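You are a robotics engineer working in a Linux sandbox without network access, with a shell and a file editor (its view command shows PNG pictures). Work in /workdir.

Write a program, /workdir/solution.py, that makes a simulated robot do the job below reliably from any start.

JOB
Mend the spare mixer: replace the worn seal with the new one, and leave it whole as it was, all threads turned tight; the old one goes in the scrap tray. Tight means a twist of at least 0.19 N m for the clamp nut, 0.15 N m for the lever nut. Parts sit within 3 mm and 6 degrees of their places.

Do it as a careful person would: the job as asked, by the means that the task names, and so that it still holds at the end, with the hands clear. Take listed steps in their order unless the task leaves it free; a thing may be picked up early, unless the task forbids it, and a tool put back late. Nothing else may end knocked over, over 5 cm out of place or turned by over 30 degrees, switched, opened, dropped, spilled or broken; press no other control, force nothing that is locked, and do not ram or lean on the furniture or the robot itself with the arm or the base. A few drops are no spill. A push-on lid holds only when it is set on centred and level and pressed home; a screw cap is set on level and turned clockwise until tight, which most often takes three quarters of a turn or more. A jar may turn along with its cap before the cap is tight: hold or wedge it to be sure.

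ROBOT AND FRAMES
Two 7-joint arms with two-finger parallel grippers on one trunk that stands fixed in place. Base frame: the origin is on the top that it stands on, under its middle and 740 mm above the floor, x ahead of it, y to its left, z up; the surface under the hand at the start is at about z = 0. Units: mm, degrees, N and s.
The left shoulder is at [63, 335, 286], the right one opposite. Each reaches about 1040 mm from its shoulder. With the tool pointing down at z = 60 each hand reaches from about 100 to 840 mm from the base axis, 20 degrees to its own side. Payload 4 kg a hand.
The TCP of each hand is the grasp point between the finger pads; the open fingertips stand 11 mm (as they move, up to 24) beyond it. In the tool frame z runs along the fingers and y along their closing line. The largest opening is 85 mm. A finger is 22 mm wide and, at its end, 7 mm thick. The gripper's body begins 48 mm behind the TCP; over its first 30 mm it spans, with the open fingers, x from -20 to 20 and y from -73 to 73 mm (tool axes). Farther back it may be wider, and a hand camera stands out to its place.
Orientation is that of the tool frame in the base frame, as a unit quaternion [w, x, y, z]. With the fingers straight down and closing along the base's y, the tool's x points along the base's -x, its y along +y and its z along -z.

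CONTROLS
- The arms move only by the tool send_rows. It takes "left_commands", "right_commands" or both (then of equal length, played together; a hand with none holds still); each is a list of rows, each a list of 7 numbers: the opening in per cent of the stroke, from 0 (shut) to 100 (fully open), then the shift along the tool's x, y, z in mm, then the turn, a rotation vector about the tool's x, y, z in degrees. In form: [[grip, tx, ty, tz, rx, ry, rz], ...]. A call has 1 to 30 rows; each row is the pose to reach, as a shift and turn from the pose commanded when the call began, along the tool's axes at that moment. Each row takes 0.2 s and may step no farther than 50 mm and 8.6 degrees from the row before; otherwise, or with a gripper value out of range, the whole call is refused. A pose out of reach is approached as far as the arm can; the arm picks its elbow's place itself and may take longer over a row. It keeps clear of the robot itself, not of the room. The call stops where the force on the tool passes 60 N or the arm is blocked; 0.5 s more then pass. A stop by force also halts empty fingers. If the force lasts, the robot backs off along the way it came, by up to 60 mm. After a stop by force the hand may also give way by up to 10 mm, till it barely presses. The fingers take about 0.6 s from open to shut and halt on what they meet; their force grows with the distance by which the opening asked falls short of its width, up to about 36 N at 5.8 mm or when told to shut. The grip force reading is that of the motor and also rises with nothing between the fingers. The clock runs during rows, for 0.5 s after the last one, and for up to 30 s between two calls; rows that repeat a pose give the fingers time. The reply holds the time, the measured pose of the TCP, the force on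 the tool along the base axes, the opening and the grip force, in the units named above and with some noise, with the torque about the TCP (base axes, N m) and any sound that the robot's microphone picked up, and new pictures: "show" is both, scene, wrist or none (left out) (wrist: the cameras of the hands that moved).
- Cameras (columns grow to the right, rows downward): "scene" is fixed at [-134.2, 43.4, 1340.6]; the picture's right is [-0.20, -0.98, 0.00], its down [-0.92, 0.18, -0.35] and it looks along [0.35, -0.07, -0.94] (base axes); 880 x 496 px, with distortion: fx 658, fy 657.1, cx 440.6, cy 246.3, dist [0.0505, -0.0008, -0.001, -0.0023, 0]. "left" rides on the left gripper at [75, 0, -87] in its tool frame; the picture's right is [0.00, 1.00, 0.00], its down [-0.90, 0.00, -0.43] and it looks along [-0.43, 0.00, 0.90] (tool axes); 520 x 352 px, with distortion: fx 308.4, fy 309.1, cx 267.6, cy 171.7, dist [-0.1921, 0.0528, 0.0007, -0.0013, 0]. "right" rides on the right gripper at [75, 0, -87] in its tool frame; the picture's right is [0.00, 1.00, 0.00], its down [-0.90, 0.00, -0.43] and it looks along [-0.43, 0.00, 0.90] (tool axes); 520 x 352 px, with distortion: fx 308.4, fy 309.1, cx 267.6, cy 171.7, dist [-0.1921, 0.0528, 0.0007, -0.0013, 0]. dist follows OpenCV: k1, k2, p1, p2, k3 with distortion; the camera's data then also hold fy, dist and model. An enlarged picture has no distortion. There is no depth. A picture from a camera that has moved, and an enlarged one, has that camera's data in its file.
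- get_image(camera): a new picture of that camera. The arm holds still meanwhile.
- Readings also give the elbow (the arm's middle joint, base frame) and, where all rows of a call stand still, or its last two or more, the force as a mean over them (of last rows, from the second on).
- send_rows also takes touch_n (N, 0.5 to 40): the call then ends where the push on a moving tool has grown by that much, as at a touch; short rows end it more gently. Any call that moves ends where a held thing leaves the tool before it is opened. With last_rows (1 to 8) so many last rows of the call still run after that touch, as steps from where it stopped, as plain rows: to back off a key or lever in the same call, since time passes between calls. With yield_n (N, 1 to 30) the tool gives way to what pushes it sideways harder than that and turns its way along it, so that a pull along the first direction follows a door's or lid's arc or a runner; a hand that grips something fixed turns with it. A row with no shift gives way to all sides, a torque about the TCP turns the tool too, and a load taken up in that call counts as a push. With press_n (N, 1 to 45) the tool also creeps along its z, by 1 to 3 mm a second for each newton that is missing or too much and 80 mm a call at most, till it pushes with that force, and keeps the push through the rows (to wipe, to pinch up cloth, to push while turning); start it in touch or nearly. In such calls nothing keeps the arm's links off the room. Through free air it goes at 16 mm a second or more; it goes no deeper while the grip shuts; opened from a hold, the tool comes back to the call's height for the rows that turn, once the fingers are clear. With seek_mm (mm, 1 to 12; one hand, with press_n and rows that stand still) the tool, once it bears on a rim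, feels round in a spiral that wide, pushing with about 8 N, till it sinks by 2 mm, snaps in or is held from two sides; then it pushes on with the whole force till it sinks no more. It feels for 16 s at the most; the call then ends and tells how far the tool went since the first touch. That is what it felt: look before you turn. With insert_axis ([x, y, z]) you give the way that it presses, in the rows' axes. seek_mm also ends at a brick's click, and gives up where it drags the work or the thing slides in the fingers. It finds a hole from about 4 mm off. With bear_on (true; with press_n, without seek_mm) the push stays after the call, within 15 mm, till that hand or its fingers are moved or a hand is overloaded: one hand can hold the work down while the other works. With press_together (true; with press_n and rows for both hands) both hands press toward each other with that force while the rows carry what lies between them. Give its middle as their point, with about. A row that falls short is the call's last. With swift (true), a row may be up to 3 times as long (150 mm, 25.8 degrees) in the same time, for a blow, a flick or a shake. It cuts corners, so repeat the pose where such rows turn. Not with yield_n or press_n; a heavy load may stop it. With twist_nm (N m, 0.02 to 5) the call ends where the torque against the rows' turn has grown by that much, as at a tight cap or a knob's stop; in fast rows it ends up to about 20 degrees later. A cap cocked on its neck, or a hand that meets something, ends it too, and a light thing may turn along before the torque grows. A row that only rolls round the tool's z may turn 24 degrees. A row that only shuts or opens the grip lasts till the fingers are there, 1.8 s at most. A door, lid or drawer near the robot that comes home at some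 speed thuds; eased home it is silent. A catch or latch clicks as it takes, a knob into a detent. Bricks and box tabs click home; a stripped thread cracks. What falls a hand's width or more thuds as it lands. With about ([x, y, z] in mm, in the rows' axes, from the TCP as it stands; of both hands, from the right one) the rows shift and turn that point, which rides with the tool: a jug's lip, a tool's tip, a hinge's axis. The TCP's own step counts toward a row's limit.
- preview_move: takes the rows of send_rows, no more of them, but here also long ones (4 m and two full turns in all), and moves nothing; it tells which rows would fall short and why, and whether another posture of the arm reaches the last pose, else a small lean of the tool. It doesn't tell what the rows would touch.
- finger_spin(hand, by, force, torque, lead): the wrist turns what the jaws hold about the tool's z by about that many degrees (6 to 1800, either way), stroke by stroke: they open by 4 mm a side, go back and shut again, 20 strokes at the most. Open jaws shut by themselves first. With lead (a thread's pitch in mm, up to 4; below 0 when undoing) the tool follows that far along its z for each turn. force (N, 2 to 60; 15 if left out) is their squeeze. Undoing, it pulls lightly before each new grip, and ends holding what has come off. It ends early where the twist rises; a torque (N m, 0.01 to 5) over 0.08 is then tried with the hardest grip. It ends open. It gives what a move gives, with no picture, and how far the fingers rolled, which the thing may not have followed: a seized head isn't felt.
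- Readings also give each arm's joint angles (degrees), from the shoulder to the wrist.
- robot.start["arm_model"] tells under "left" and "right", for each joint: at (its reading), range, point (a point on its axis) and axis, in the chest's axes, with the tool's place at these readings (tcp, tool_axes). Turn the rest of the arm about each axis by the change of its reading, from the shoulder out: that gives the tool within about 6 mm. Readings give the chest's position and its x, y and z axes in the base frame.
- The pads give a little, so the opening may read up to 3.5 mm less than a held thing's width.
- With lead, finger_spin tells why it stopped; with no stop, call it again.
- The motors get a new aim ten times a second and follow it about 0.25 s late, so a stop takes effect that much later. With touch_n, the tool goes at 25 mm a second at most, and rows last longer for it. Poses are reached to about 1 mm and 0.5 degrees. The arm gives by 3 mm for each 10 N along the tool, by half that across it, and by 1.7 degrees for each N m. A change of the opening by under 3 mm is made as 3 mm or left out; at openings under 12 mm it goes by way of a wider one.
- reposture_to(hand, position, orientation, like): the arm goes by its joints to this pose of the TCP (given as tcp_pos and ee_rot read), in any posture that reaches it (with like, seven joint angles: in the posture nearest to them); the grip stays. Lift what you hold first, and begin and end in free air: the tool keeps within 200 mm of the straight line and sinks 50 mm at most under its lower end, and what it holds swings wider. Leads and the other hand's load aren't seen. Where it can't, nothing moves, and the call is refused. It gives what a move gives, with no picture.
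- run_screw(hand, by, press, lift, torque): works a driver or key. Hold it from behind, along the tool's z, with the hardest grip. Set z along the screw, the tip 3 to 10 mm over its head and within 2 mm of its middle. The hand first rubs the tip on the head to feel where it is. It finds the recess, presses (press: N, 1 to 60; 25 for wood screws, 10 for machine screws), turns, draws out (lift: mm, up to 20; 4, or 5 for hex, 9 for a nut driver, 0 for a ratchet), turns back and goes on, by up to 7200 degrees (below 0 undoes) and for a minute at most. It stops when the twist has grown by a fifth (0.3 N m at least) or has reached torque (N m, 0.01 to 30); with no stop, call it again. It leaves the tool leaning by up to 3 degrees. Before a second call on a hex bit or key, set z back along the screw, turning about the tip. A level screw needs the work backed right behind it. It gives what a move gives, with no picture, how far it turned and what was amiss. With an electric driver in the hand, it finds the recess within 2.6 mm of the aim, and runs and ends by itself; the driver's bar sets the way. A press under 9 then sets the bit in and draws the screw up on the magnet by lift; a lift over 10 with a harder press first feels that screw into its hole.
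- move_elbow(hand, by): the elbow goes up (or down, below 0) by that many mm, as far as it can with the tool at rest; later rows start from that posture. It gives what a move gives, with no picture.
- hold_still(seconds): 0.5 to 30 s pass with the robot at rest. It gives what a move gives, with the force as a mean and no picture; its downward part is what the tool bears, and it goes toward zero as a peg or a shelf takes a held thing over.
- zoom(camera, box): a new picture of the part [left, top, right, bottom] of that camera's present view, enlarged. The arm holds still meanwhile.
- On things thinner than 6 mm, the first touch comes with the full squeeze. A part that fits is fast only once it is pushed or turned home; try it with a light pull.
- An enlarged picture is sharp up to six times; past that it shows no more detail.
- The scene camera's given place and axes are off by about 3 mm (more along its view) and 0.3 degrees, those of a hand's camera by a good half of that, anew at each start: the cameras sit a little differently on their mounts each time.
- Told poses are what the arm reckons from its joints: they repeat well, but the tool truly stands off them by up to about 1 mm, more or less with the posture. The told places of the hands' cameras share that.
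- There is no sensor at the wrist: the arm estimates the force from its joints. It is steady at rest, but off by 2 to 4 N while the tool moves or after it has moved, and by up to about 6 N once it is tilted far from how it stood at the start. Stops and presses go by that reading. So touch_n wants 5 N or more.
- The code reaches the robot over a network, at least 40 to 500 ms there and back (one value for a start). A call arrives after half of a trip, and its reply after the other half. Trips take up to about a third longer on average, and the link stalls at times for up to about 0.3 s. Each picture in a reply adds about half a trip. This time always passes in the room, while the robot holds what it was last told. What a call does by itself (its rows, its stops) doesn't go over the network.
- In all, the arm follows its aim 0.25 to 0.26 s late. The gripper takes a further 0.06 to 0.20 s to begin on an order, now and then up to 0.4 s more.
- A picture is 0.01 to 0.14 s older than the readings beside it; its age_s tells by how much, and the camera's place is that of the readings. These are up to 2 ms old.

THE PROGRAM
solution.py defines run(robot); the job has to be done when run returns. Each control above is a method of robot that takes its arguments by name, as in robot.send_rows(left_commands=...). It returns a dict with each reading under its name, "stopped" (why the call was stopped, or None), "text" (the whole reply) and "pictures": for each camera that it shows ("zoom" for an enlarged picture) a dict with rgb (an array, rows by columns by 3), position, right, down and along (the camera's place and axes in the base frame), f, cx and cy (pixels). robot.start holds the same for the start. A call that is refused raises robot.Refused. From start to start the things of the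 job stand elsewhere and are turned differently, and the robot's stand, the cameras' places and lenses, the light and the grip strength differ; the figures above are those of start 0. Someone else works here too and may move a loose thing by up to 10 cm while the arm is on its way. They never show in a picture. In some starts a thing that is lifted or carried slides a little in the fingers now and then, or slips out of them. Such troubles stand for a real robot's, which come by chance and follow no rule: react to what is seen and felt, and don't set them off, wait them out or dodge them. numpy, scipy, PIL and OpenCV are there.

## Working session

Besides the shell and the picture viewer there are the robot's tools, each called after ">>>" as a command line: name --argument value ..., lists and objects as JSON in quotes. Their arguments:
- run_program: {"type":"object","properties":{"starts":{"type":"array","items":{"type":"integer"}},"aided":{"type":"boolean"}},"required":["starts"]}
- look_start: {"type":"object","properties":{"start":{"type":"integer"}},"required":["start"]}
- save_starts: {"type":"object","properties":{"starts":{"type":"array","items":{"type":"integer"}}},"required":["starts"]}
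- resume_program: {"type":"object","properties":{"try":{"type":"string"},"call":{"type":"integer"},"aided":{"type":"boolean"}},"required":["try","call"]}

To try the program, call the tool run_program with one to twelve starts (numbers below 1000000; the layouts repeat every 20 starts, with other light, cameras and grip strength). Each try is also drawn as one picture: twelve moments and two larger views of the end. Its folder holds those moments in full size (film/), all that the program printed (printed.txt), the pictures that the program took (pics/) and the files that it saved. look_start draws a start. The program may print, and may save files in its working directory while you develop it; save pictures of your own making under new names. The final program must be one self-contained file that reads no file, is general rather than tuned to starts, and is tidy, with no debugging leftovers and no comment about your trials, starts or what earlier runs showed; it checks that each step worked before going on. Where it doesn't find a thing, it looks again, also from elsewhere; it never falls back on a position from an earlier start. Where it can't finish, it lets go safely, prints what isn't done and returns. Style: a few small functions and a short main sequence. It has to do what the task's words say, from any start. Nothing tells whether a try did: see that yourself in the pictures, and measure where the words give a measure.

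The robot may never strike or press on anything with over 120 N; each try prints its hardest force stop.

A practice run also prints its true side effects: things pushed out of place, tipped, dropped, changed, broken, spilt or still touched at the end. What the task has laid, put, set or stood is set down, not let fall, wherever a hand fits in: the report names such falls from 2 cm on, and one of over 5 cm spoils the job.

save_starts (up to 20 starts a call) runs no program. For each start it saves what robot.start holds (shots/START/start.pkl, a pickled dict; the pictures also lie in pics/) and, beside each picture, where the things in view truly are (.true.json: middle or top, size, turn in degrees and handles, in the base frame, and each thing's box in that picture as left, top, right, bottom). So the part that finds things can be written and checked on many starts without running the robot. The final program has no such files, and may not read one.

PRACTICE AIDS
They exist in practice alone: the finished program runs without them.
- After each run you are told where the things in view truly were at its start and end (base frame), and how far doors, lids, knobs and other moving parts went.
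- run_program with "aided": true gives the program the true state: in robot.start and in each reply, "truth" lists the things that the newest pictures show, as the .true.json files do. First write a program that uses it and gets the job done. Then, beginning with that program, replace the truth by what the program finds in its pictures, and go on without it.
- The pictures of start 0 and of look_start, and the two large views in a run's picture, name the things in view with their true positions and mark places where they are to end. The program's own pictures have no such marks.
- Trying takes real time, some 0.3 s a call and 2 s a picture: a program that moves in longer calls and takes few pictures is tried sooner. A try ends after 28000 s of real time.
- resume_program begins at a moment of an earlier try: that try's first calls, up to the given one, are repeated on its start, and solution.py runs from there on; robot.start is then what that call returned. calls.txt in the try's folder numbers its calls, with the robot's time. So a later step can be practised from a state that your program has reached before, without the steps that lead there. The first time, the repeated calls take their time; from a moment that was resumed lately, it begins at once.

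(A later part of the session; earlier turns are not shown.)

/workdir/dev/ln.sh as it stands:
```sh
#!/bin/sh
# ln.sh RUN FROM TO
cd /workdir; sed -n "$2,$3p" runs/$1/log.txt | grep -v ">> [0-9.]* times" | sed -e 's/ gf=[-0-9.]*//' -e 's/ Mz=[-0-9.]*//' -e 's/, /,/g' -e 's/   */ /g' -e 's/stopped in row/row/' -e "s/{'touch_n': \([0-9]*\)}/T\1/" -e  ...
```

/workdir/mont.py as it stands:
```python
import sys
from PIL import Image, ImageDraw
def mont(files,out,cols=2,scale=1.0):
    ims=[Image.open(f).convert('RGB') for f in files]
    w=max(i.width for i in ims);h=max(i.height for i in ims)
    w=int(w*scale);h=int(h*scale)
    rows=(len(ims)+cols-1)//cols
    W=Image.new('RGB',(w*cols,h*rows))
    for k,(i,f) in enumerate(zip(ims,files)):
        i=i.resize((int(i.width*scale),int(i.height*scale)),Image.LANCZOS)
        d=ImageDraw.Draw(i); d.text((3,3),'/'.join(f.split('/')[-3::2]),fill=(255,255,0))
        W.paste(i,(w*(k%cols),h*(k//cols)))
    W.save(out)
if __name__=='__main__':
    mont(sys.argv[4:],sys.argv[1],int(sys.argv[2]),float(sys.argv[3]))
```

```bash
cd /workdir; dev/ln.sh 040_start343 116 160 | cut -c1-200; ls runs/040_start340 runs/040_start340/pics | head -40
```

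```text
[90] take_off l p=[279.7,-119.2,193.2] F=[-1.2,-0.5,-2.7] w=42.8 
== park lever call=90
[91] travel l p=[365.0,41.0,228.8] F=[-0.6,-0.9,-0.5] w=47.7 STOP INJECTED: the held thing left the tool
 >> heard: thud
SAY lever: it slipped out of the fingers
== back_off lever call=91
[92] release l p=[364.9,40.8,229.0] F=[-0.4,-0.8,-0.4] w=61.5 
[93] back_off l p=[365.3,40.4,235.6] F=[-2.0,0.6,0.5] w=61.5 
== recover lever call=93
== sight_on_table lever call=93
[94] travel l p=[365.6,39.9,231.3] F=[-1.0,1.6,0.8] w=85.3 
[96] travel l p=[365.8,40.2,230.6] F=[-0.2,1.7,0.2] w=85.3 
 FIND 97 sight_on_table lever [0.72,0.6,0.59] [347. 15.4 5.2 171.8 0.8 2.5] err=[-0.1 1.7 5.2] 0.8 tilt=0.0 4.4s
 FIND 97 sight_on_table lever/1 [0.42,0.4,0.39] [398.2 83.9 4.8 178.8 1.2 2.9] err=[51.1 70.1 4.8] 7.8 tilt=0.0 5.8s
 FIND 97 sight_on_table lever/2 [0.47,0.46,0.42] [384.6 82.7 1.2 6. 0.7 -1.9] err=[37.5 69. 1.2] -165.0 tilt=0.0 9.7s
 FIND 97 sight_on_table lever/3 [0.37,0.36,0.34] [ 392.9 71.6 6.8 -176.8 1. -0.3] err=[45.8 57.8 6.8] 12.2 tilt=0.0 12.3s
 FIND 97 sight_on_table lever/4 [0.58,0.58,0.58] [350. 14.4 3.4 0.6 -0.4 -2.9] err=[2.9 0.7 3.4] -170.4 tilt=0.0 17.9s
 FIND 97 sight_on_table lever [0.74,0.74,0.73] [348.5 19.9 5.5 170.6 13.7 -1.5] err=[1.4 6.1 5.5] -0.4 tilt=0.0 17.7s
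== erect lever call=97
== pick lever call=97
[98] travel l p=[315.3,-1.9,210.4] F=[0.1,2.1,0.6] w=85.3 
 FIND 99 spot lever/0 [0.64,0.64,0.63] [298.2 23.4 0. 171.5 0. 0. ] err=[-48.9 9.6 0. ] 0.5 tilt=0.0 3.9s
 FIND 100 spot lever/0 [0.74,0.74,0.74] [297.9 23.1 0. 171.2 0. 0. ] err=[-49.2 9.3 0. ] 0.2 tilt=0.0 1.3s
[101] travel l p=[297.5,22.7,211.1] F=[-1.5,1.2,-0.7] w=85.3 
[102] pick l p=[298.2,23.1,118.0] F=[-1.5,1.8,-0.6] w=33.2 
[103] sink l T7 p=[297.8,23.5,66.3] F=[-1.6,1.0,0.7] w=33.2 
 FIND 104 pick lever/0 [0.73,0.7,0.6] [297.9 23. 0. 170.7 0. 0. ] err=[-49.2 9.2 0. ] -0.3 tilt=0.0 1.1s
[105] reach_down l p=[297.8,23.3,66.6] F=[-1.6,1.1,0.6] w=33.2 
[106] reach_down l p=[298.2,22.9,49.6] F=[-1.9,0.1,0.6] w=33.2 
[107] sink l T7 p=[298.3,21.8,42.8] F=[-1.6,1.2,1.6] w=33.2 STOP row 3 touch
[108] sink l T7 p=[298.2,21.9,42.8] F=[-1.5,1.6,0.5] w=33.2 STOP row 2 touch
SAY lever: the fingers do not get down round the lever
== back_off lever call=108
[109] back_off l p=[299.0,23.8,236.5] F=[-1.1,2.9,-1.3] w=33.2 
== recover lever call=109
== sight_on_table lever call=109
[110] travel l p=[298.8,24.4,230.4] F=[-1.6,3.1,-0.3] w=85.3 
[112] travel l p=[299.2,24.2,230.8] F=[-1.0,0.6,0.3] w=85.3 
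 FIND 113 sight_on_table lever [0.72,0.71,0.57] [346.8 14.1 4. 171. -2. 0.1] err=[-0.3 0.3 4. ] -0.0 tilt=0.0 14.5s
 FIND 113 sight_on_table lever/1 [0.39,0.36,0.36] [288.8 45.1 1.8 86.3 1.6 -0.2] err=[-58.3 31.4 1.8] -84.7 tilt=0.0 12.8s
 FIND 113 sight_on_table lever/2 [0.36,0.36,0.34] [346.2 19.9 1.2 86.6 -2.2 3. ] err=[-0.8 6.1 1.2] -84.4 tilt=0.0 14.6s
 FIND 113 sight_on_table lever/3 [0.32,0.32,0.3] [ 313.4 75.2 4.9 -177.5 -0.2 -0.2] err=[-33.7 61.5 4.9] 11.5 tilt=0.0 18.4s
runs/040_start340:
calls.txt
film
film.png
log.txt
pics
printed.txt
rec
solution.py
state

runs/040_start340/pics:
000_left.json
000_left.png
000_right.json
000_right.png
000_scene.json
000_scene.png
006_left.json
006_left.png
007_zoom.json
007_zoom.png
008_zoom.json
008_zoom.png
012_left.json
012_left.png
016_left.json
016_left.png
020_left.json
020_left.png
023_scene.json
023_scene.png
027_zoom.json
027_zoom.png
030_zoom.json
030_zoom.png
032_zoom.json
032_zoom.png
035_zoom.json
035_zoom.png
```

```bash
cd /workdir; ls runs/040_start340/pics | grep png | tr '\n' ' ' | cut -c1-900; echo; ls runs/040_start343/pics | grep png | tr '\n' ' ' | cut -c1-700; dev/ln.sh 040_start343 160 190 | cut -c1-200
```

```text
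000_left.png 000_right.png 000_scene.png 006_left.png 007_zoom.png 008_zoom.png 012_left.png 016_left.png 020_left.png 023_scene.png 027_zoom.png 030_zoom.png 032_zoom.png 035_zoom.png 038_zoom.png 079_zoom.png 081_zoom.png 085_zoom.png 098_zoom.png 108_zoom.png 119_zoom.png 121_zoom.png 124_left.png 125_zoom.png 129_zoom.png 137_zoom.png 139_zoom.png 142_left.png 143_zoom.png 147_zoom.png 154_left.png 155_zoom.png 159_zoom.png 166_left.png 167_zoom.png 171_zoom.png 178_left.png 179_zoom.png 183_zoom.png 191_zoom.png 201_zoom.png 204_zoom.png 206_left.png 207_zoom.png 211_zoom.png 220_zoom.png 229_zoom.png 254_zoom.png 256_zoom.png 259_zoom.png 275_zoom.png 284_zoom.png 294_zoom.png 296_zoom.png 299_left.png 300_zoom.png 303_zoom.png 310_zoom.png 317_left.png 318_zoom.png 323_zoom.png 332_zoom.png 334_zoom.png 336_zoom.png 339_zoom.png 343_left.png 345_zoom.png 348_zoom.png 350_zoom.png 

000_left.png 000_right.png 000_scene.png 006_left.png 007_zoom.png 008_zoom.png 012_left.png 016_left.png 020_left.png 023_scene.png 027_zoom.png 030_zoom.png 032_zoom.png 035_zoom.png 038_zoom.png 080_zoom.png 082_zoom.png 086_zoom.png 099_zoom.png 109_zoom.png 120_zoom.png 122_zoom.png 125_left.png 126_zoom.png 130_zoom.png 138_zoom.png 140_zoom.png 143_left.png 144_zoom.png 148_zoom.png 156_left.png 157_zoom.png 161_zoom.png 169_left.png 170_zoom.png 174_zoom.png 182_left.png 183_zoom.png 187_zoom.png 196_zoom.png 204_zoom.png 213_zoom.png 238_zoom.png 246_zoom.png 255_zoom.png 263_zoom.png 272_zoom.png 280_zoom.png 290_zoom.png 292_zoom.png 294_left.png 295_zoom.png 299_zoom.png 307_left
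 FIND 113 sight_on_table lever/3 [0.32,0.32,0.3] [ 313.4 75.2 4.9 -177.5 -0.2 -0.2] err=[-33.7 61.5 4.9] 11.5 tilt=0.0 18.4s
 FIND 113 sight_on_table lever/4 [0.65,0.65,0.56] [347.8 15.2 3.5 167.7 1.6 -2. ] err=[0.7 1.5 3.5] -3.3 tilt=0.0 31.6s
 FIND 113 sight_on_table lever [0.73,0.73,0.73] [348.8 17.4 2. 170.3 6.7 -4.1] err=[1.7 3.6 2. ] -0.7 tilt=0.0 25.8s
== pick lever call=113
[114] travel l p=[367.9,-8.2,211.4] F=[-0.9,2.0,-0.4] w=85.3 
 FIND 115 spot lever [0.55,0.54,0.54] [346.5 16.4 0. 171.1 0. 0. ] err=[-0.6 2.6 0. ] 0.1 tilt=0.0 7.0s
 FIND 116 spot lever [0.7,0.7,0.66] [346.5 15.7 0. 170.9 0. 0. ] err=[-0.6 2. 0. ] -0.1 tilt=0.0 2.3s
[117] travel l p=[346.3,15.9,211.4] F=[0.0,1.5,-0.1] w=85.3 
[118] pick l p=[346.9,15.2,117.1] F=[-0.7,1.3,0.6] w=56.5 
[119] sink l T7 p=[346.8,15.8,59.8] F=[-1.4,0.7,0.1] w=56.5 
 FIND 120 pick lever [0.69,0.69,0.68] [346.6 15.1 0. 170.5 0. 0. ] err=[-0.5 1.3 0. ] -0.5 tilt=0.0 2.9s
[121] reach_down l p=[346.8,15.9,60.1] F=[-1.4,0.6,0.2] w=56.5 
[122] reach_down l p=[346.4,16.0,50.2] F=[-2.0,1.6,0.3] w=56.5 
[123] sink l T7 p=[345.9,15.4,39.3] F=[-3.3,1.2,1.3] w=56.5 STOP row 5 touch
[124] sink l T7 p=[346.8,14.9,39.3] F=[-2.6,0.0,1.2] w=56.5 STOP row 2 touch
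SAY lever: the fingers do not get down round the lever
== back_off lever call=124
[125] back_off l p=[346.2,15.3,235.6] F=[-1.6,2.2,-1.3] w=56.5 
== pick lever call=125
[126] travel l p=[366.0,-6.6,210.2] F=[-1.1,0.2,0.9] w=85.3 
 FIND 127 spot lever [0.59,0.58,0.46] [347.4 16.2 0. 171.3 0. 0. ] err=[0.3 2.5 0. ] 0.3 tilt=0.0 7.9s
 FIND 128 spot lever [0.65,0.64,0.63] [346.3 15.7 0. 170.9 0. 0. ] err=[-0.8 1.9 0. ] -0.1 tilt=0.0 2.8s
[129] travel l p=[346.6,15.8,212.2] F=[-0.8,1.1,-0.5] w=85.3 
[130] pick l p=[346.6,15.4,117.9] F=[-2.1,1.2,1.4] w=56.5 
[131] sink l T7 p=[346.1,16.0,59.8] F=[-0.3,1.7,1.4] w=56.5 
 FIND 132 pick lever [0.68,0.67,0.67] [346.2 15.1 0. 170.5 0. 0. ] err=[-0.9 1.3 0. ] -0.5 tilt=0.0 3.0s
[133] reach_down l p=[346.1,14.8,60.3] F=[-0.9,2.8,0.7] w=56.5 
```

```bash
cd /workdir; python3 mont.py /tmp/a.png 3 1 runs/040_start340/pics/{119_zoom,124_left,147_zoom}.png runs/040_start343/pics/{120_zoom,125_left,148_zoom}.png
```

```text
(no output)
```

View /tmp/a.png

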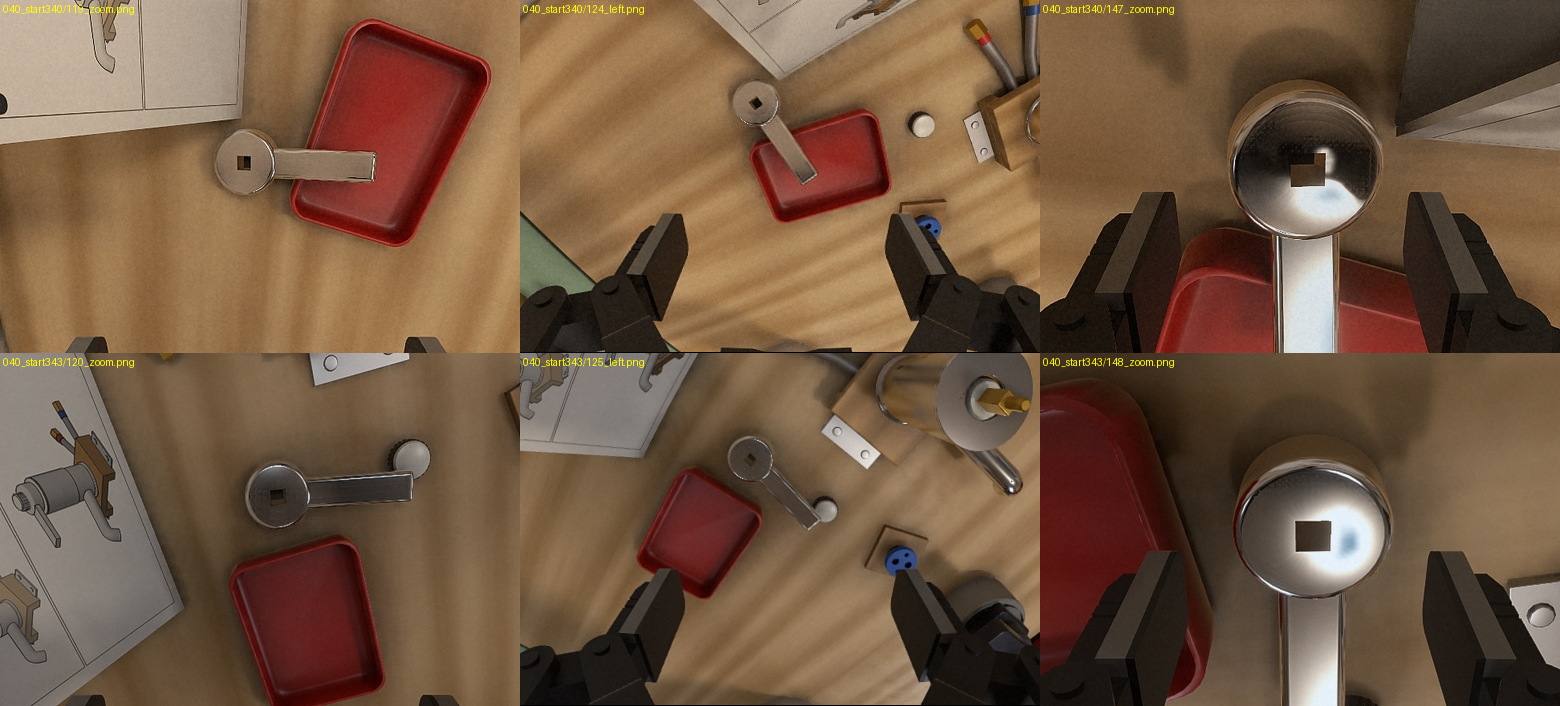

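```bash
cd /workdir; dev/ln.sh 040_start341 252 365 | cut -c1-170
```

```text
[186] take_off l p=[278.9,-17.9,151.9] F=[-0.9,-0.2,0.1] w=34.7 
== park cartridge call=186
[187] travel l p=[292.2,-7.1,180.5] F=[-1.8,-1.6,-0.5] w=39.6 STOP INJECTED: the held thing left the tool
SAY cartridge: it slipped out of the fingers
== back_off cartridge call=187
[188] release l p=[292.2,-7.2,180.5] F=[-1.6,-1.6,-0.4] w=53.6 
[189] back_off l p=[292.7,-7.6,200.4] F=[-0.2,0.3,-0.2] w=53.6 
== recover cartridge call=189
== sight_on_mixer cartridge call=189
[190] travel l p=[278.3,-18.8,218.3] F=[-2.2,1.0,0.3] w=85.1 
[192] travel l p=[278.6,-19.3,218.7] F=[-1.2,-0.2,0.2] w=85.1 
 FIND 193 sight_on_mixer cartridge [0.31,0.31,0.3] [278.7 -18.9 91.1 181.2 1.6 -1.3] err=[-150.3 34.1 114.6] -9.8 tilt=90.0 7.4s
 FIND 193 sight_on_mixer cartridge [0.35,0.35,0.34] [278.2 -19.5 92.4 10.8 16.6 -14.9] err=[-150.8 33.5 115.9] -0.2 tilt=90.0 67.0s
== sight_on_table cartridge call=193
[194] travel l p=[292.5,-7.2,219.1] F=[-2.3,0.3,-0.3] w=85.1 
[196] travel l p=[292.9,-7.5,219.0] F=[-1.4,-0.5,-0.9] w=85.1 
 FIND 197 sight_on_table cartridge [0.32,0.32,0.3] [276.7 -27.7 5. -41.5 3. -2.7] err=[-152.3 25.3 28.5] 37.5 tilt=90.0 9.1s
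 FIND 197 sight_on_table cartridge/1 [0.33,0.32,0.31] [ 263.4 -9.9 6.8 -175.9 2.5 -2. ] err=[-165.6 43.1 30.3] -96.9 tilt=90.0 32.7s
 FIND 197 sight_on_table cartridge [0.39,0.37,0.36] [276.1 -8.1 23.7 27.1 2.9 2.9] err=[-152.9 44.9 47.2] 16.1 tilt=90.0 30.5s
 FIND 197 sight_on_table cartridge/1 [0.34,0.31,0.31] [ 265.2 -12.1 16.8 -173.2 -2.4 -2.8] err=[-163.8 40.9 40.3] -94.2 tilt=90.0 50.1s
 FIND 197 sight_on_table cartridge [0.48,0.48,0.46] [276.9 -17.5 59.1 11.7 2.1 1.8] err=[-152.1 35.5 82.6] 0.7 tilt=90.0 41.1s
[198] overlook l p=[292.4,-7.7,300.5] F=[-0.5,1.1,-1.0] w=85.1 
[199] overlook l reposture_to p=[329.8,-129.7,360.6] F=[-0.3,0.2,-0.1] w=85.1 
[200] overlook l p=[329.8,-130.8,358.8] F=[-0.5,0.6,-0.8] w=85.1 
 CHANGES [(420,-25),(525,435),(495,400),(470,295)] true [429.0,-53.0,18.0] tilt 90
== sight_on_table cartridge call=201
[202] travel l p=[419.7,-25.0,218.6] F=[-0.8,0.8,0.5] w=85.1 
[204] travel l p=[420.3,-25.2,218.8] F=[-1.1,0.4,-0.3] w=85.1 
 FIND 205 sight_on_table cartridge [0.17,0.17,0.16] [434.2 -63.5 5.3 2. -1. 1.3] err=[ 5.2 -10.5 28.8] -9.0 tilt=90.0 6.4s
 FIND 205 sight_on_table cartridge/1 [0.82,0.8,0.8] [425.2 -34.9 2.1 -79.5 1.4 -1.7] err=[-3.8 18.1 25.6] -0.5 tilt=90.0 23.5s
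== erect cartridge call=205
== pick cartridge call=205
[206] travel l p=[445.0,-50.2,135.8] F=[-1.7,0.6,0.4] w=85.1 
 FIND 207 spot cartridge/0 [0.65,0.65,0.65] [423.5 -29. 0. 10.4 0. 0. ] err=[-5.5 24. 23.5] 89.4 tilt=90.0 8.0s
 FIND 208 spot cartridge/0 [0.68,0.68,0.68] [423. -28.6 0. 10.9 0. 0. ] err=[-6. 24.4 23.5] 89.9 tilt=90.0 1.9s
[209] travel l p=[422.8,-28.7,135.9] F=[1.1,0.7,0.5] w=85.1 
[210] pick l p=[423.2,-27.9,118.0] F=[-0.3,0.8,0.1] w=50.4 
[211] sink l T7 p=[422.9,-28.4,81.7] F=[-1.1,0.3,0.0] w=50.4 
 FIND 212 pick cartridge/0 [0.67,0.67,0.66] [423.4 -29.5 0. 10.7 0. 0. ] err=[-5.6 23.5 23.5] 89.7 tilt=90.0 1.7s
[213] reach_down l p=[423.4,-29.4,82.1] F=[-1.4,0.5,0.4] w=50.4 
[214] reach_down l p=[423.2,-28.6,64.9] F=[-1.8,0.2,-0.4] w=50.4 
[215] sink l T7 p=[422.9,-28.8,52.4] F=[-0.7,-0.6,0.1] w=50.4 
[216] close_on l p=[423.3,-29.6,52.2] F=[-0.7,-0.2,0.0] w=35.2 
== park cartridge call=216
[217] travel l p=[336.4,499.1,169.9] F=[-0.6,1.0,-1.8] w=35.2 
[218] travel l p=[330.5,529.5,169.9] F=[-0.1,-1.5,0.2] w=35.2 
[219] set_down l p=[329.5,529.6,145.0] F=[-0.5,0.3,-1.0] w=35.2 
[220] set_down l p=[330.0,529.8,143.2] F=[0.4,0.9,0.0] w=35.2 
[221] set_down l T7 p=[330.0,530.4,53.9] F=[-1.5,-0.9,-0.2] w=35.2 STOP row 20 touch
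[222] set_down l T7 p=[330.2,530.2,53.9] F=[-1.6,-0.7,-0.1] w=35.2 STOP row 2 touch
[223] release l p=[330.1,530.3,53.9] F=[-1.4,-0.3,-0.3] w=49.2 
== sight_on_table cartridge call=223
[224] travel l p=[329.5,530.2,218.9] F=[-0.2,0.4,-0.1] w=85.1 
[226] travel l p=[329.9,529.7,219.0] F=[-0.7,1.2,0.6] w=85.1 
 FIND 227 sight_on_table cartridge [0.26,0.21,0.15] [373.9 511. 3.4 32.1 2. 2.7] err=[ 23.9 -36. 26.9] 22.1 tilt=90.0 7.6s
 FIND 227 sight_on_table cartridge/1 [0.81,0.81,0.81] [333.2 544.6 1.8 10. 0.7 0.1] err=[-16.8 -2.4 25.3] -0.0 tilt=90.0 33.2s
== erect cartridge call=227
== pick cartridge call=227
[228] travel l p=[350.6,561.8,135.7] F=[-1.0,-1.7,-0.6] w=85.1 
 FIND 229 spot cartridge/0 [0.69,0.69,0.69] [327. 543.1 0. 100.6 0. 0. ] err=[-23. -3.9 23.5] 90.6 tilt=90.0 5.6s
 FIND 230 spot cartridge/0 [0.67,0.67,0.67] [326.2 542.7 0. 100. 0. 0. ] err=[-23.8 -4.3 23.5] 90.0 tilt=90.0 2.6s
[231] travel l p=[325.6,543.3,136.0] F=[-1.4,0.5,0.2] w=85.1 
[232] pick l p=[326.3,542.6,81.2] F=[0.1,1.0,-0.2] w=49.9 
 FIND 233 pick cartridge/0 [0.68,0.67,0.34] [327.3 544.2 0. 99.8 0. 0. ] err=[-22.7 -2.8 23.5] 89.8 tilt=90.0 2.2s
[234] reach_down l p=[327.4,543.8,81.8] F=[-0.8,0.3,1.0] w=49.9 
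[235] reach_down l p=[327.5,544.0,64.6] F=[-0.3,0.7,-0.6] w=49.9 
[236] sink l T7 p=[327.9,544.4,52.8] F=[-1.6,0.4,0.5] w=49.9 
[237] close_on l p=[327.9,544.4,52.7] F=[-1.5,0.3,0.3] w=35.2 
== park cartridge call=237
[238] travel l p=[329.9,529.1,170.5] F=[-0.4,0.4,-1.0] w=35.2 
[239] set_down l p=[329.7,529.9,145.3] F=[-1.0,0.2,-1.1] w=35.2 
[240] set_down l p=[330.3,530.4,143.9] F=[0.0,0.2,-2.1] w=35.2 
[241] set_down l T7 p=[330.5,530.3,52.7] F=[0.1,-1.2,-0.1] w=35.2 STOP row 20 touch
[242] set_down l T7 p=[330.9,530.4,52.8] F=[-0.5,-1.1,-0.3] w=35.2 STOP row 2 touch
[243] release l p=[330.6,530.5,52.6] F=[-0.2,-1.0,-1.5] w=49.7 
== sight_on_table cartridge call=243
[244] travel l p=[331.0,530.4,218.5] F=[-0.3,0.5,-0.9] w=85.1 
[246] travel l p=[331.1,529.9,219.1] F=[-3.4,-0.3,-1.4] w=85.1 
 FIND 247 sight_on_table cartridge [0.25,0.25,0.25] [375.2 506.8 1.1 34.5 -2.7 1.5] err=[ 67.2 -16.2 24.6] 24.5 tilt=90.0 2.4s
 FIND 247 sight_on_table cartridge/1 [0.78,0.77,0.77] [ 323.9 526.4 1.2 -169.8 0.9 0.4] err=[15.9 3.4 24.7] 0.2 tilt=90.0 15.3s
== erect cartridge call=247
== pick cartridge call=247
[248] travel l p=[354.5,545.4,135.9] F=[-1.6,-0.8,1.3] w=85.1 
 FIND 249 spot cartridge/0 [0.6,0.6,0.6] [329.7 527. 0. -80. 0. 0. ] err=[21.7 4. 23.5] 90.0 tilt=90.0 8.7s
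 FIND 250 spot cartridge/0 [0.65,0.64,0.64] [329.1 526.7 0. -79.9 0. 0. ] err=[21.1 3.7 23.5] 90.1 tilt=90.0 3.0s
[251] travel l p=[328.6,525.8,135.7] F=[0.1,0.6,0.6] w=85.1 
[252] pick l p=[328.5,526.3,82.1] F=[-1.2,0.5,0.1] w=50.4 
 FIND 253 pick cartridge/0 [0.62,0.61,0.32] [329.9 528.6 0. -79.4 0. 0. ] err=[21.9 5.6 23.5] 90.6 tilt=90.0 3.7s
[254] reach_down l p=[330.5,528.8,82.0] F=[-1.0,0.5,-0.5] w=50.4 
[255] reach_down l p=[329.9,528.7,65.0] F=[0.1,0.6,0.3] w=50.4 
[256] sink l T7 p=[330.6,528.9,52.1] F=[0.4,-0.2,-0.2] w=50.4 
[257] close_on l p=[330.4,528.9,52.4] F=[0.2,0.0,-0.2] w=35.2 
== park cartridge call=257
[258] travel l p=[330.2,529.9,169.3] F=[-0.4,-0.6,-0.3] w=35.2 
[259] set_down l p=[329.5,530.0,145.2] F=[-1.7,-0.9,-0.3] w=35.2 
[260] set_down l p=[329.9,530.3,143.6] F=[-0.9,-0.3,-0.8] w=35.2 
[261] set_down l T7 p=[330.1,530.1,52.3] F=[-0.6,-0.1,1.9] w=35.2 STOP row 20 touch
[262] set_down l T7 p=[330.5,530.0,52.2] F=[-0.2,-0.6,1.4] w=35.2 STOP row 2 touch
[263] release l p=[330.4,530.1,52.2] F=[-0.5,-0.2,0.8] w=49.7 
== sight_on_table cartridge call=263
[264] travel l p=[330.1,530.6,219.1] F=[-0.5,-0.6,0.3] w=85.1 
[266] travel l p=[331.0,530.5,218.4] F=[0.0,-0.1,0.3] w=85.1 
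 FIND 267 sight_on_table cartridge [0.23,0.23,0.23] [374.7 507.3 1.2 21.2 -2.4 2.6] err=[ 20.7 -31.7 24.7] 10.2 tilt=90.0 5.5s
 FIND 267 sight_on_table cartridge/1 [0.79,0.79,0.78] [336.4 536.4 1.9 10.7 1.1 0.1] err=[-17.6 -2.6 25.4] -0.3 tilt=90.0 21.4s
== erect cartridge call=267
== pick cartridge call=267
[268] travel l p=[354.3,553.4,135.9] F=[0.2,1.2,0.2] w=85.1 
 FIND 269 spot cartridge/0 [0.72,0.72,0.72] [329.9 534.8 0. 100.2 0. 0. ] err=[-24.1 -4.2 23.5] 89.2 tilt=90.0 9.9s
```

```bash
cd /workdir; J=1 W=260 dev/ln.sh 040_start342 376 412; echo; dev/ln.sh 040_start347 385 440 | cut -c1-170
```

```text
== park clamp nut call=260
[261] travel l p=[539.8,360.0,243.9] F=[0.5,-1.7,-2.6] w=49.7 j=[21,29,39,84,-19,72,60] 
[262] set_down l p=[539.7,360.3,120.9] F=[0.7,-1.9,-2.5] w=49.7 j=[18,37,35,96,-25,54,66] 
[263] set_down l p=[539.9,359.9,119.7] F=[0.8,-0.4,-2.9] w=49.7 j=[18,38,35,96,-26,54,66] 
[264] set_down l T7 p=[540.4,359.3,28.6] F=[-0.9,-1.2,-2.1] w=49.7 j=[15,46,29,99,-32,42,71] STOP row 20 touch
[265] set_down l T7 p=[541.4,359.6,28.6] F=[0.6,-0.5,-1.4] w=49.7 j=[15,46,29,99,-32,42,71] STOP row 2 touch
[266] release l p=[541.1,359.7,28.7] F=[-1.1,-0.3,-0.5] w=64.0 j=[14,46,29,100,-32,42,71] 
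== tip clamp nut call=266
[267] tip l p=[537.0,362.5,27.0] F=[0.2,-3.0,0.2] w=64.0 j=[-76,84,-64,123,-50,-13,146] 
[268] close_on l p=[536.6,362.8,26.2] F=[0.3,-3.2,1.1] w=50.0 j=[-76,84,-64,123,-50,-13,145] 
[269] tip l p=[541.9,357.5,71.2] F=[1.6,-0.9,-1.8] w=50.0 j=[22,59,33,69,-8,80,45] STOP row 29 (left hand): the arm was blocked (hand on something outside); the comman
 >> the left wrist leant on something,up to 32 N
SAY clamp nut: the left arm did not get there: row 29 (left hand): the arm was blocked (hand on something outside); the commanded pose is now the measured one
== back_off clamp nut call=269
[270] back_off l p=[542.1,356.9,244.5] F=[0.1,0.8,-1.3] w=50.0 j=[21,48,36,57,-3,101,48] 
== park clamp nut call=270
[271] travel l p=[538.6,352.4,243.6] F=[-0.4,-0.1,-1.1] w=50.0 j=[22,48,36,58,-4,102,47] STOP row 2 (left hand): the arm was blocked (hand on something outside); the command
 >> hardest press of base,trunk or arm so far: 52 N
SAY clamp nut: the left arm did not get there: row 2 (left hand): the arm was blocked (hand on something outside); the commanded pose is now the measured one
== back_off clamp nut call=271
[272] back_off l p=[538.7,353.0,264.4] F=[1.7,1.3,-1.7] w=50.0 j=[21,47,36,55,-3,105,47] 
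== park clamp nut call=272
[273] travel l p=[519.5,344.4,264.4] F=[1.1,0.4,-4.7] w=50.0 j=[22,45,36,59,-4,104,44] STOP row 3 (left hand): the arm was blocked (hand on something outside); the command
SAY clamp nut: the left arm did not get there: row 3 (left hand): the arm was blocked (hand on something outside); the commanded pose is now the measured one
== back_off clamp nut call=273
[274] back_off l p=[519.3,344.5,284.9] F=[1.2,1.2,-2.3] w=50.0 j=[22,44,36,57,-4,107,44] 
== park clamp nut call=274
[275] travel l p=[511.5,344.1,281.3] F=[0.2,-0.8,-2.8] w=50.0 j=[18,46,38,55,-11,112,31] STOP row 5 (left hand): the arm was blocked; the commanded pose is now the measured 
SAY clamp nut: the left arm did not get there: row 5 (left hand): the arm was blocked; the commanded pose is now the measured one
== back_off clamp nut call=275
[276] back_off l p=[507.0,343.3,284.5] F=[1.1,-0.3,-2.1] w=50.0 j=[18,46,38,55,-11,113,31] STOP row 4 (left hand): the arm was blocked (hand on something outside); the command
== park clamp nut call=276
[277] travel l p=[491.8,346.8,260.6] F=[1.8,0.2,-2.0] w=50.0 j=[16,45,39,62,-16,109,23] STOP row 4 (left hand): the arm was blocked; the commanded pose is now the measured 
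SAY clamp nut: the left arm did not get there: row 4 (left hand): the arm was blocked; the commanded pose is now the measured one
== back_off clamp nut call=277
[278] back_off l p=[491.7,346.7,280.7] F=[0.4,1.3,-2.7] w=50.0 j=[16,44,39,59,-15,112,22] 
SAY LOST the clamp nut could not be handled

 FIND 270 measure_hold stem [0.61] [ -1. 0.8 -38.2 -30.4 -0.4 0. ] 0.2s
[271] put_on l p=[416.2,-101.1,154.9] F=[-0.1,0.8,0.3] w=34.7 
 FIND 272 put_on new seal [0.76,0.76,0.76] [ 379.6 -121.3 86. 179.6 0. 0. ] err=[ 0.6 -1.3 -0.5] 0.6 tilt=0.0 1.5s
[273] put_on l p=[378.2,-120.3,151.7] F=[1.5,1.0,-0.3] w=34.7 
[274] slide_on l T8 p=[378.9,-120.3,137.3] F=[0.3,1.1,0.9] w=34.7 STOP row 5 touch
[275] slide_on l T8 p=[378.9,-120.4,137.3] F=[0.5,1.1,0.8] w=34.7 STOP row 3 touch
 FIND 276 measure_hold cartridge [0.6,0.6,0.44] [ 0.3 1.2 -39. -28.7 0.1 -0.9] err=[ 1.3 -0.9 -1.1] 2.9 tilt=0.0 4.2s
 FIND 276 measure_hold cartridge [0.58] [ 0.1 1. -38.2 -30.7 -0.4 0. ] err=[ 1.3 -0.6 -0.4] 0.9 tilt=0.0 1.1s
 FIND 276 measure_hold stem [0.6] [ -0.5 1. -38.2 -31. -0.4 0. ] 0.3s
[277] slide_on l {'press_n': 10,'seek_mm': 5} p=[370.5,-122.9,137.2] F=[-2.7,-8.9,3.8] w=34.7 
 >> left joints allow a turn about the tool's z of: [120.0,-310.0]
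 >> the left tool went since the first touch: [-8.6,-2.6,-0.2]
 FIND 278 measure_hold cartridge [0.61,0.6,0.59] [ 0.6 1. -39.1 -27.4 -0.1 -1.1] err=[ 1.5 -2. -0.4] 4.6 tilt=1.0 2.9s
 FIND 278 measure_hold cartridge [0.58] [ 0.3 1.1 -38.2 -25.6 -0.1 0. ] err=[ 1.8 -1.9 0.5] 6.5 tilt=1.0 0.7s
 FIND 278 measure_hold stem [0.6] [ -0.3 1.2 -38.2 -30.5 -0.1 0. ] 0.1s
[279] slide_on l p=[383.1,-113.9,137.7] F=[-0.6,-0.6,4.4] w=34.7 
[280] slide_on l T8 p=[383.3,-113.9,137.6] F=[1.1,-0.1,2.2] w=34.7 STOP row 3 touch
 FIND 281 measure_hold cartridge [0.6,0.6,0.59] [ 0.6 0.7 -38.4 -30.7 -0.2 -0.6] err=[ 1.3 -0.3 -0.3] 1.6 tilt=1.0 2.4s
 FIND 281 measure_hold cartridge [0.57] [ 0.3 0.9 -38.2 -28.7 -0.1 0. ] err=[ 1.6 -0.2 -0.1] 3.6 tilt=1.0 0.4s
 FIND 281 measure_hold stem [0.53] [ -0.3 0.9 -38.2 -28.4 -0.1 0. ] 0.1s
[282] slide_on l {'press_n': 10,'seek_mm': 7} p=[390.2,-108.8,131.5] F=[0.9,1.0,1.8] w=34.7 STOP row 8 (left hand): it sank and bears again,or is held from two sides; the
 >> left joints allow a turn about the tool's z of: [130.0,-310.0]
 >> the left tool went since the first touch: [7.0,4.8,-6.1]
[283] release l p=[390.2,-108.7,131.6] F=[0.9,0.5,0.6] w=48.4 
[284] inspect l p=[390.5,-108.8,215.6] F=[1.2,-0.4,0.9] w=48.4 
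[285] inspect l p=[379.0,-121.0,215.5] F=[0.2,0.5,1.7] w=85.2 
 FIND 286 inspect cartridge [0.16,0.16,0.16] [ 381.3 -123.3 85.1 209.2 0. 0. ] err=[ -7.7 -14.3 -8.4] 26.2 tilt=0.0 1.3s
[287] inspect l p=[378.3,-121.9,216.0] F=[0.8,0.1,0.8] w=85.2 
 FIND 288 inspect cartridge [0.16,0.16,0.15] [ 379.9 -124.1 96.7 173.5 0. 0. ] err=[ -9.1 -15.1 3.2] -9.5 tilt=0.0 0.7s
[289] inspect l p=[379.1,-120.8,216.1] F=[1.6,0.0,-0.1] w=85.2 
 FIND 290 inspect cartridge [0.19,0.17,0.17] [ 379.3 -121.1 85.2 208.7 0. 0. ] err=[ -9.7 -12.1 -8.3] 25.7 tilt=0.0 1.5s
SAY cartridge: the cartridge is not seen on the mixer
== back_off cartridge call=290
[291] back_off l p=[379.2,-120.6,235.9] F=[1.0,-0.4,-0.3] w=85.2 
== recover cartridge call=291
== sight_on_mixer cartridge call=291
[292] travel l p=[379.1,-121.3,219.3] F=[1.2,-1.0,0.3] w=85.2 
[294] travel l p=[378.9,-121.2,219.2] F=[0.1,-1.1,0.3] w=85.2 
 FIND 295 sight_on_mixer cartridge [0.24,0.23,0.23] [ 378.3 -122.8 94. 184.9 -2.1 2.1] err=[-10.7 -13.8 0.5] 1.9 tilt=0.0 6.3s
 FIND 295 sight_on_mixer cartridge [0.63,0.63,0.63] [ 389.1 -110.6 96.3 5.6 0.1 0.1] err=[ 0.1 -1.6 2.8] 2.6 tilt=0.0 46.6s
== sight_on_table cartridge call=295
[296] travel l p=[379.1,-120.3,219.0] F=[0.7,1.1,-0.4] w=85.2 
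[298] travel l p=[378.9,-120.8,218.3] F=[0.9,-0.5,1.2] w=85.2 
 FIND 299 sight_on_table cartridge [0.26,0.25,0.23] [ 341.9 -107.5 2.1 5.1 0.3 -2.9] err=[-47.1 1.5 -91.4] 2.1 tilt=0.0 4.7s
 FIND 299 sight_on_table cartridge/1 [0.3,0.28,0.27] [ 340.3 -107.6 1.2 176.3 2.1 -2.1] err=[-48.7 1.4 -92.3] 83.3 tilt=0.0 19.0s
 FIND 299 sight_on_table cartridge [0.3,0.3,0.29] [ 344.2 -107.5 12.8 2.9 0.5 0.9] err=[-44.8 1.5 -80.7] -0.1 tilt=0.0 17.4s
 FIND 299 sight_on_table cartridge/1 [0.27,0.26,0.26] [ 364.1 -116.5 17. -179.4 -0.4 2.8] err=[-24.9 -7.5 -76.5] 87.6 tilt=0.0 45.1s
 FIND 299 sight_on_table cartridge [0.34,0.34,0.29] [ 385.2 -111.1 77.1 2.4 -0.9 -3. ] err=[ -3.8 -2.1 -16.4] -0.6 tilt=0.0 41.6s
[300] overlook l p=[379.1,-120.7,299.8] F=[1.9,0.0,0.9] w=85.2 
[301] overlook l reposture_to p=[330.8,-130.0,360.8] F=[-0.8,0.3,-0.5] w=85.2 
[302] overlook l p=[329.6,-130.1,359.9] F=[-0.2,0.0,-0.2] w=85.2 
 CHANGES [(485,-15),(315,45),(370,80)] true [389.0,-109.0,135.0] tilt 0
== sight_on_table cartridge call=303
[304] travel l p=[485.0,-15.7,219.0] F=[2.0,-1.9,1.1] w=85.2 
```

```bash
cd /workdir; dev/ln.sh 040_start348 604 818 | grep -v "sight_on_table cartridge \[0.[1-3]\|travel l\|travel r" | cut -c1-160 | head -130
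```

```text
[341] take_off l p=[230.1,-118.6,151.4] F=[0.8,-1.0,-3.5] w=34.8 
== park cartridge call=341
SAY cartridge: it slipped out of the fingers
== back_off cartridge call=342
[343] release l p=[260.8,-57.5,179.0] F=[1.1,-0.9,-1.9] w=53.6 
[344] back_off l p=[261.1,-57.5,198.7] F=[1.4,0.6,-2.3] w=53.6 
== recover cartridge call=344
== sight_on_mixer cartridge call=344
 FIND 348 sight_on_mixer cartridge [0.31,0.31,0.3] [ 229.9 -118.4 91. 178.9 2.3 -2.8] err=[-87.1 -45.4 114.5] -35.1 tilt=90.0 1.1s
 FIND 348 sight_on_mixer cartridge [0.37,0.36,0.36] [ 227.2 -121.1 92.7 24.4 1.8 24.6] err=[-89.8 -48.1 116.2] -9.6 tilt=90.0 12.5s
== sight_on_table cartridge call=348
 FIND 352 sight_on_table cartridge/1 [0.29,0.28,0.28] [253.1 -74.1 6. 91.1 0.8 -0.3] err=[-63.9 -1.1 29.5] -122.9 tilt=90.0 7.0s
 FIND 352 sight_on_table cartridge/1 [0.3,0.23,0.22] [253. -74.4 9.4 88.9 1.1 0.1] err=[-64. -1.4 32.9] -125.1 tilt=90.0 10.3s
[353] overlook l p=[260.4,-57.7,300.6] F=[1.2,-0.7,-1.8] w=85.1 
[354] overlook l reposture_to p=[329.7,-130.0,359.9] F=[-0.5,0.0,-0.8] w=85.1 
[355] overlook l p=[330.4,-130.7,360.1] F=[0.0,-0.2,-0.4] w=85.1 
 CHANGES [(335,-55),(240,105),(335,95),(345,190)] true [317.0,-73.0,18.0] tilt 90
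== sight_on_table cartridge call=356
 FIND 360 sight_on_table cartridge/1 [0.74,0.74,0.74] [ 332.2 -62.8 1.2 -145.9 -1.6 -2.4] err=[15.2 10.2 24.7] 0.1 tilt=90.0 6.9s
== erect cartridge call=360
== pick cartridge call=360
 FIND 362 spot cartridge/0 [0.67,0.67,0.67] [335.9 -58.6 0. -55.3 0. 0. ] err=[18.9 14.4 23.5] 90.7 tilt=90.0 1.9s
 FIND 363 spot cartridge/0 [0.71,0.71,0.27] [336. -58.4 0. -56.3 0. 0. ] err=[19. 14.6 23.5] 89.7 tilt=90.0 0.7s
[365] pick l p=[335.8,-58.4,118.1] F=[1.8,-0.6,-0.1] w=50.3 
[366] sink l T7 p=[335.6,-58.5,81.8] F=[1.7,0.1,0.5] w=50.3 
 FIND 367 pick cartridge/0 [0.63,0.33,0.25] [335.9 -58.3 0. -56.6 0. 0. ] err=[18.9 14.7 23.5] 89.4 tilt=90.0 0.7s
[368] reach_down l p=[336.0,-58.2,82.2] F=[2.0,-0.1,-0.3] w=50.3 
[369] reach_down l p=[335.4,-58.5,65.0] F=[1.2,0.4,-0.7] w=50.3 
[370] sink l T7 p=[336.1,-58.3,51.4] F=[1.2,0.4,0.3] w=50.3 
[371] close_on l p=[336.3,-58.4,52.4] F=[1.1,0.3,-0.2] w=35.5 
== park cartridge call=371
[373] set_down l p=[449.6,190.6,163.6] F=[2.0,-0.2,0.6] w=0.0 STOP row 1 (left hand): the held thing left the tool; the commanded pose is now the 
SAY cartridge: it slipped out of the fingers
== back_off cartridge call=373
[374] release l p=[449.1,190.4,163.3] F=[1.9,-0.3,0.2] w=14.1 
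[375] back_off l p=[450.0,191.1,183.3] F=[1.8,-0.4,-2.0] w=14.1 
== recover cartridge call=375
== sight_on_table cartridge call=375
 FIND 379 sight_on_table cartridge/1 [0.31,0.31,0.28] [415.1 235.4 1.3 56.9 1.2 2.2] err=[ 16.1 -46.6 24.8] 88.9 tilt=90.0 6.5s
 FIND 379 sight_on_table cartridge/1 [0.29,0.29,0.28] [414.4 228.1 8.8 57.1 0.5 1.1] err=[ 15.4 -53.9 32.3] 89.1 tilt=90.0 9.8s
 FIND 379 sight_on_table cartridge [0.4,0.39,0.39] [410.5 224.4 19. -18.6 -6.4 20.2] err=[ 11.5 -57.6 42.5] 13.4 tilt=90.0 11.3s
[380] overlook l p=[450.1,191.1,300.5] F=[1.0,-0.4,-2.8] w=85.1 
[381] overlook l reposture_to p=[329.8,-130.4,360.0] F=[1.1,1.0,-0.4] w=85.1 
[382] overlook l p=[330.2,-130.1,359.9] F=[0.6,0.7,-1.1] w=85.1 
 CHANGES [(400,80),(560,120),(490,110),(400,-50),(235,100)] true [399.0,282.0,18.0] tilt 90
== sight_on_table cartridge call=383
 FIND 387 sight_on_table cartridge/1 [0.28,0.25,0.24] [442. 35. 6.9 3. 3. -2.2] err=[ 43. -247. 30.4] 35.0 tilt=90.0 7.1s
 FIND 387 sight_on_table cartridge/1 [0.3,0.28,0.27] [440.1 36.5 18.3 2.6 -1.6 -0.6] err=[ 41.1 -245.5 41.8] 34.6 tilt=90.0 10.7s
== sight_on_table cartridge call=387
 FIND 391 sight_on_table cartridge/1 [0.16,0.16,0.15] [ 515.2 133.9 6.8 -169.9 -1.7 -3. ] err=[ 116.2 -148.1 30.3] -137.9 tilt=90.0 6.9s
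 FIND 391 sight_on_table cartridge/1 [0.18,0.17,0.15] [576.9 83.7 18.8 -78.5 2.6 1.4] err=[ 177.9 -198.3 42.3] -46.5 tilt=90.0 10.5s
== sight_on_table cartridge call=391
 FIND 395 sight_on_table cartridge/1 [0.24,0.22,0.18] [453.7 70.7 6. -95.5 2.4 -0.8] err=[ 54.7 -211.3 29.5] -63.5 tilt=90.0 7.9s
 FIND 395 sight_on_table cartridge/1 [0.22,0.19,0.19] [458.4 77.2 7.7 -18.8 -0.2 -2.6] err=[ 59.4 -204.8 31.2] 13.2 tilt=90.0 11.6s
[396] overlook l p=[450.4,109.3,299.5] F=[1.5,-0.2,-1.4] w=85.1 
[397] overlook l reposture_to p=[400.3,-50.1,339.8] F=[0.8,1.4,-1.1] w=85.1 
[398] overlook l p=[399.8,-49.6,340.6] F=[0.4,-0.4,-0.7] w=85.1 
 CHANGES [(240,100),(405,-55),(335,90),(360,20),(325,-115)] true [399.0,282.0,18.0] tilt 90
== sight_on_table cartridge call=399
 FIND 403 sight_on_table cartridge/1 [0.25,0.25,0.19] [254.7 96.3 6.7 79. 1.8 -1.5] err=[-144.3 -185.7 30.2] 111.0 tilt=90.0 7.1s
 FIND 403 sight_on_table cartridge/1 [0.25,0.25,0.23] [254.6 95.7 7.5 79. 1.4 -1.4] err=[-144.4 -186.3 31. ] 111.0 tilt=90.0 8.6s
== sight_on_table cartridge call=403
 FIND 407 sight_on_table cartridge/1 [0.31,0.3,0.27] [428.2 -12.8 1.4 88.9 -2.6 -2.2] err=[ 29.2 -294.8 24.9] 120.9 tilt=90.0 7.5s
 FIND 407 sight_on_table cartridge/1 [0.32,0.26,0.23] [428.9 -13.3 6.1 88.7 -2.6 -2. ] err=[ 29.9 -295.3 29.6] 120.7 tilt=90.0 11.3s
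== sight_on_table cartridge call=407
 FIND 411 sight_on_table cartridge/1 [0.23,0.22,0.21] [312.6 75. 6.5 174.3 -0.3 -1.2] err=[ -86.4 -207. 30. ] -153.7 tilt=90.0 6.9s
 FIND 411 sight_on_table cartridge/1 [0.22,0.21,0.2] [ 317.8 74. 6.3 -172.3 -2. -2.6] err=[ -81.2 -208. 29.8] -140.3 tilt=90.0 10.3s
[412] overlook l p=[335.7,89.8,300.4] F=[-0.5,0.1,-2.4] w=85.1 
[413] overlook l reposture_to p=[430.3,99.8,330.0] F=[-0.7,0.7,-0.8] w=85.1 
[414] overlook l p=[429.8,100.5,330.2] F=[0.3,-0.5,-1.6] w=85.1 
 CHANGES [(515,60),(390,285),(445,260),(480,320),(350,30)] true [399.0,282.0,18.0] tilt 90
== sight_on_table cartridge call=415
 FIND 419 sight_on_table cartridge/1 [0.29,0.28,0.27] [539.6 22. 6.8 95.5 2.5 1.5] err=[ 140.6 -260. 30.3] 127.5 tilt=90.0 5.8s
 FIND 419 sight_on_table cartridge/1 [0.31,0.26,0.26] [539.3 21.5 10.6 95. 2.3 1.8] err=[ 140.3 -260.5 34.1] 127.0 tilt=90.0 8.3s
== sight_on_table cartridge call=419
 FIND 423 sight_on_table cartridge/1 [0.71,0.71,0.7] [414.6 275.2 4. 148.5 1.6 -2.6] err=[15.6 -6.8 27.5] -179.5 tilt=90.0 6.9s
== erect cartridge call=423
== pick cartridge call=423
 FIND 425 spot cartridge/0 [0.55,0.54,0.54] [418.7 271.7 0. 238.8 0. 0. ] err=[ 19.7 -10.3 23.5] -89.2 tilt=90.0 2.2s
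 FIND 426 spot cartridge/0 [0.65,0.65,0.32] [417.8 271.4 0. 238.3 0. 0. ] err=[ 18.8 -10.6 23.5] -89.7 tilt=90.0 0.7s
[428] pick l p=[418.1,271.5,118.1] F=[2.3,0.3,0.5] w=50.3 
[429] sink l T7 p=[417.8,271.6,82.3] F=[1.2,0.0,-0.2] w=50.3 
 FIND 430 pick cartridge/0 [0.29,0.28,0.14] [418.3 270.1 0. 239. 0. 0. ] err=[ 19.3 -11.9 23.5] -89.0 tilt=90.0 0.7s
SAY cartridge: the cartridge is no longer there
== back_off cartridge call=430
[431] back_off l p=[417.2,271.3,161.2] F=[0.8,-0.2,-1.2] w=50.3 
== recover cartridge call=431
== sight_on_table cartridge call=431
 FIND 435 sight_on_table cartridge/1 [0.66,0.66,0.66] [414.5 274.1 3.9 148.5 -0.6 -0.7] err=[15.5 -7.9 27.4] -179.5 tilt=90.0 6.9s
== erect cartridge call=435
== pick cartridge call=435
 FIND 437 spot cartridge/0 [0.56,0.56,0.56] [418.5 272. 0. 238.7 0. 0. ] err=[ 19.5 -10. 23.5] -89.3 tilt=90.0 2.0s
 FIND 438 spot cartridge/0 [0.64,0.59,0.25] [417.9 271.4 0. 238.4 0. 0. ] err=[ 18.9 -10.6 23.5] -89.6 tilt=90.0 0.7s
[440] pick l p=[417.3,271.7,117.9] F=[-0.1,-1.4,-0.5] w=50.3 
[441] sink l T7 p=[418.1,271.6,81.8] F=[0.8,-1.0,-1.0] w=50.3 
 FIND 442 pick cartridge/0 [0.31,0.31,0.19] [418.4 270. 0. 239.2 0. 0. ] err=[ 19.4 -12. 23.5] -88.8 tilt=90.0 0.6s
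SAY cartridge: the cartridge is no longer there
== back_off cartridge call=442
[443] back_off l p=[418.1,270.8,161.2] F=[1.1,-0.3,-0.6] w=50.3 
== recover cartridge call=443
== sight_on_table cartridge call=443
 FIND 447 sight_on_table cartridge/1 [0.65,0.64,0.63] [414. 274.8 2.4 148.8 0.8 -0.1] err=[15. -7.2 25.9] -179.2 tilt=90.0 6.8s
== erect cartridge call=447
== pick cartridge call=447
 FIND 449 spot cartridge/0 [0.56,0.56,0.56] [418.5 271.5 0. 238.9 0. 0. ] err=[ 19.5 -10.5 23.5] -89.1 tilt=90.0 2.2s
 FIND 450 spot cartridge/0 [0.64,0.63,0.29] [417.8 271.4 0. 238.4 0. 0. ] err=[ 18.8 -10.6 23.5] -89.6 tilt=90.0 0.6s
[452] pick l p=[417.5,271.6,118.0] F=[0.6,-0.6,0.2] w=50.3 
[453] sink l T7 p=[417.7,271.0,81.4] F=[2.1,-0.6,0.0] w=50.3 
 FIND 454 pick cartridge/0 [0.3,0.3,0.2] [418.3 270.2 0. 238.9 0. 0. ] err=[ 19.3 -11.8 23.5] -89.1 tilt=90.0 0.7s
SAY cartridge: the cartridge is no longer there
== back_off cartridge call=454
[455] back_off l p=[417.6,271.3,161.2] F=[1.7,0.4,-1.6] w=50.3 
== recover cartridge call=455
== sight_on_table cartridge call=455
 FIND 459 sight_on_table cartridge/1 [0.67,0.66,0.66] [414.3 274. 4.2 148.6 -0.7 -0.3] err=[15.3 -8. 27.7] -179.4 tilt=90.0 5.8s
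== erect cartridge call=459
== pick cartridge call=459
 FIND 461 spot cartridge/0 [0.54,0.54,0.54] [418.3 271.6 0. 239. 0. 0. ] err=[ 19.3 -10.4 23.5] -89.0 tilt=90.0 2.1s
 FIND 462 spot cartridge/0 [0.63,0.63,0.63] [417.9 271.6 0. 238.4 0. 0. ] err=[ 18.9 -10.4 23.5] -89.6 tilt=90.0 0.7s
[464] pick l p=[417.8,272.0,118.0] F=[1.3,-0.4,0.7] w=50.3 
[465] sink l T7 p=[417.5,271.6,81.9] F=[1.7,-1.8,-0.3] w=50.3 
 FIND 466 pick cartridge/0 [0.3,0.3,0.19] [418.8 270.5 0. 239.1 0. 0. ] err=[ 19.8 -11.5 23.5] -88.9 tilt=90.0 0.7s
SAY cartridge: the cartridge is no longer there
== back_off cartridge call=466
[467] back_off l p=[417.4,271.3,160.9] F=[1.6,0.4,-1.8] w=50.3 
SAY LOST the cartridge could not be handled
```

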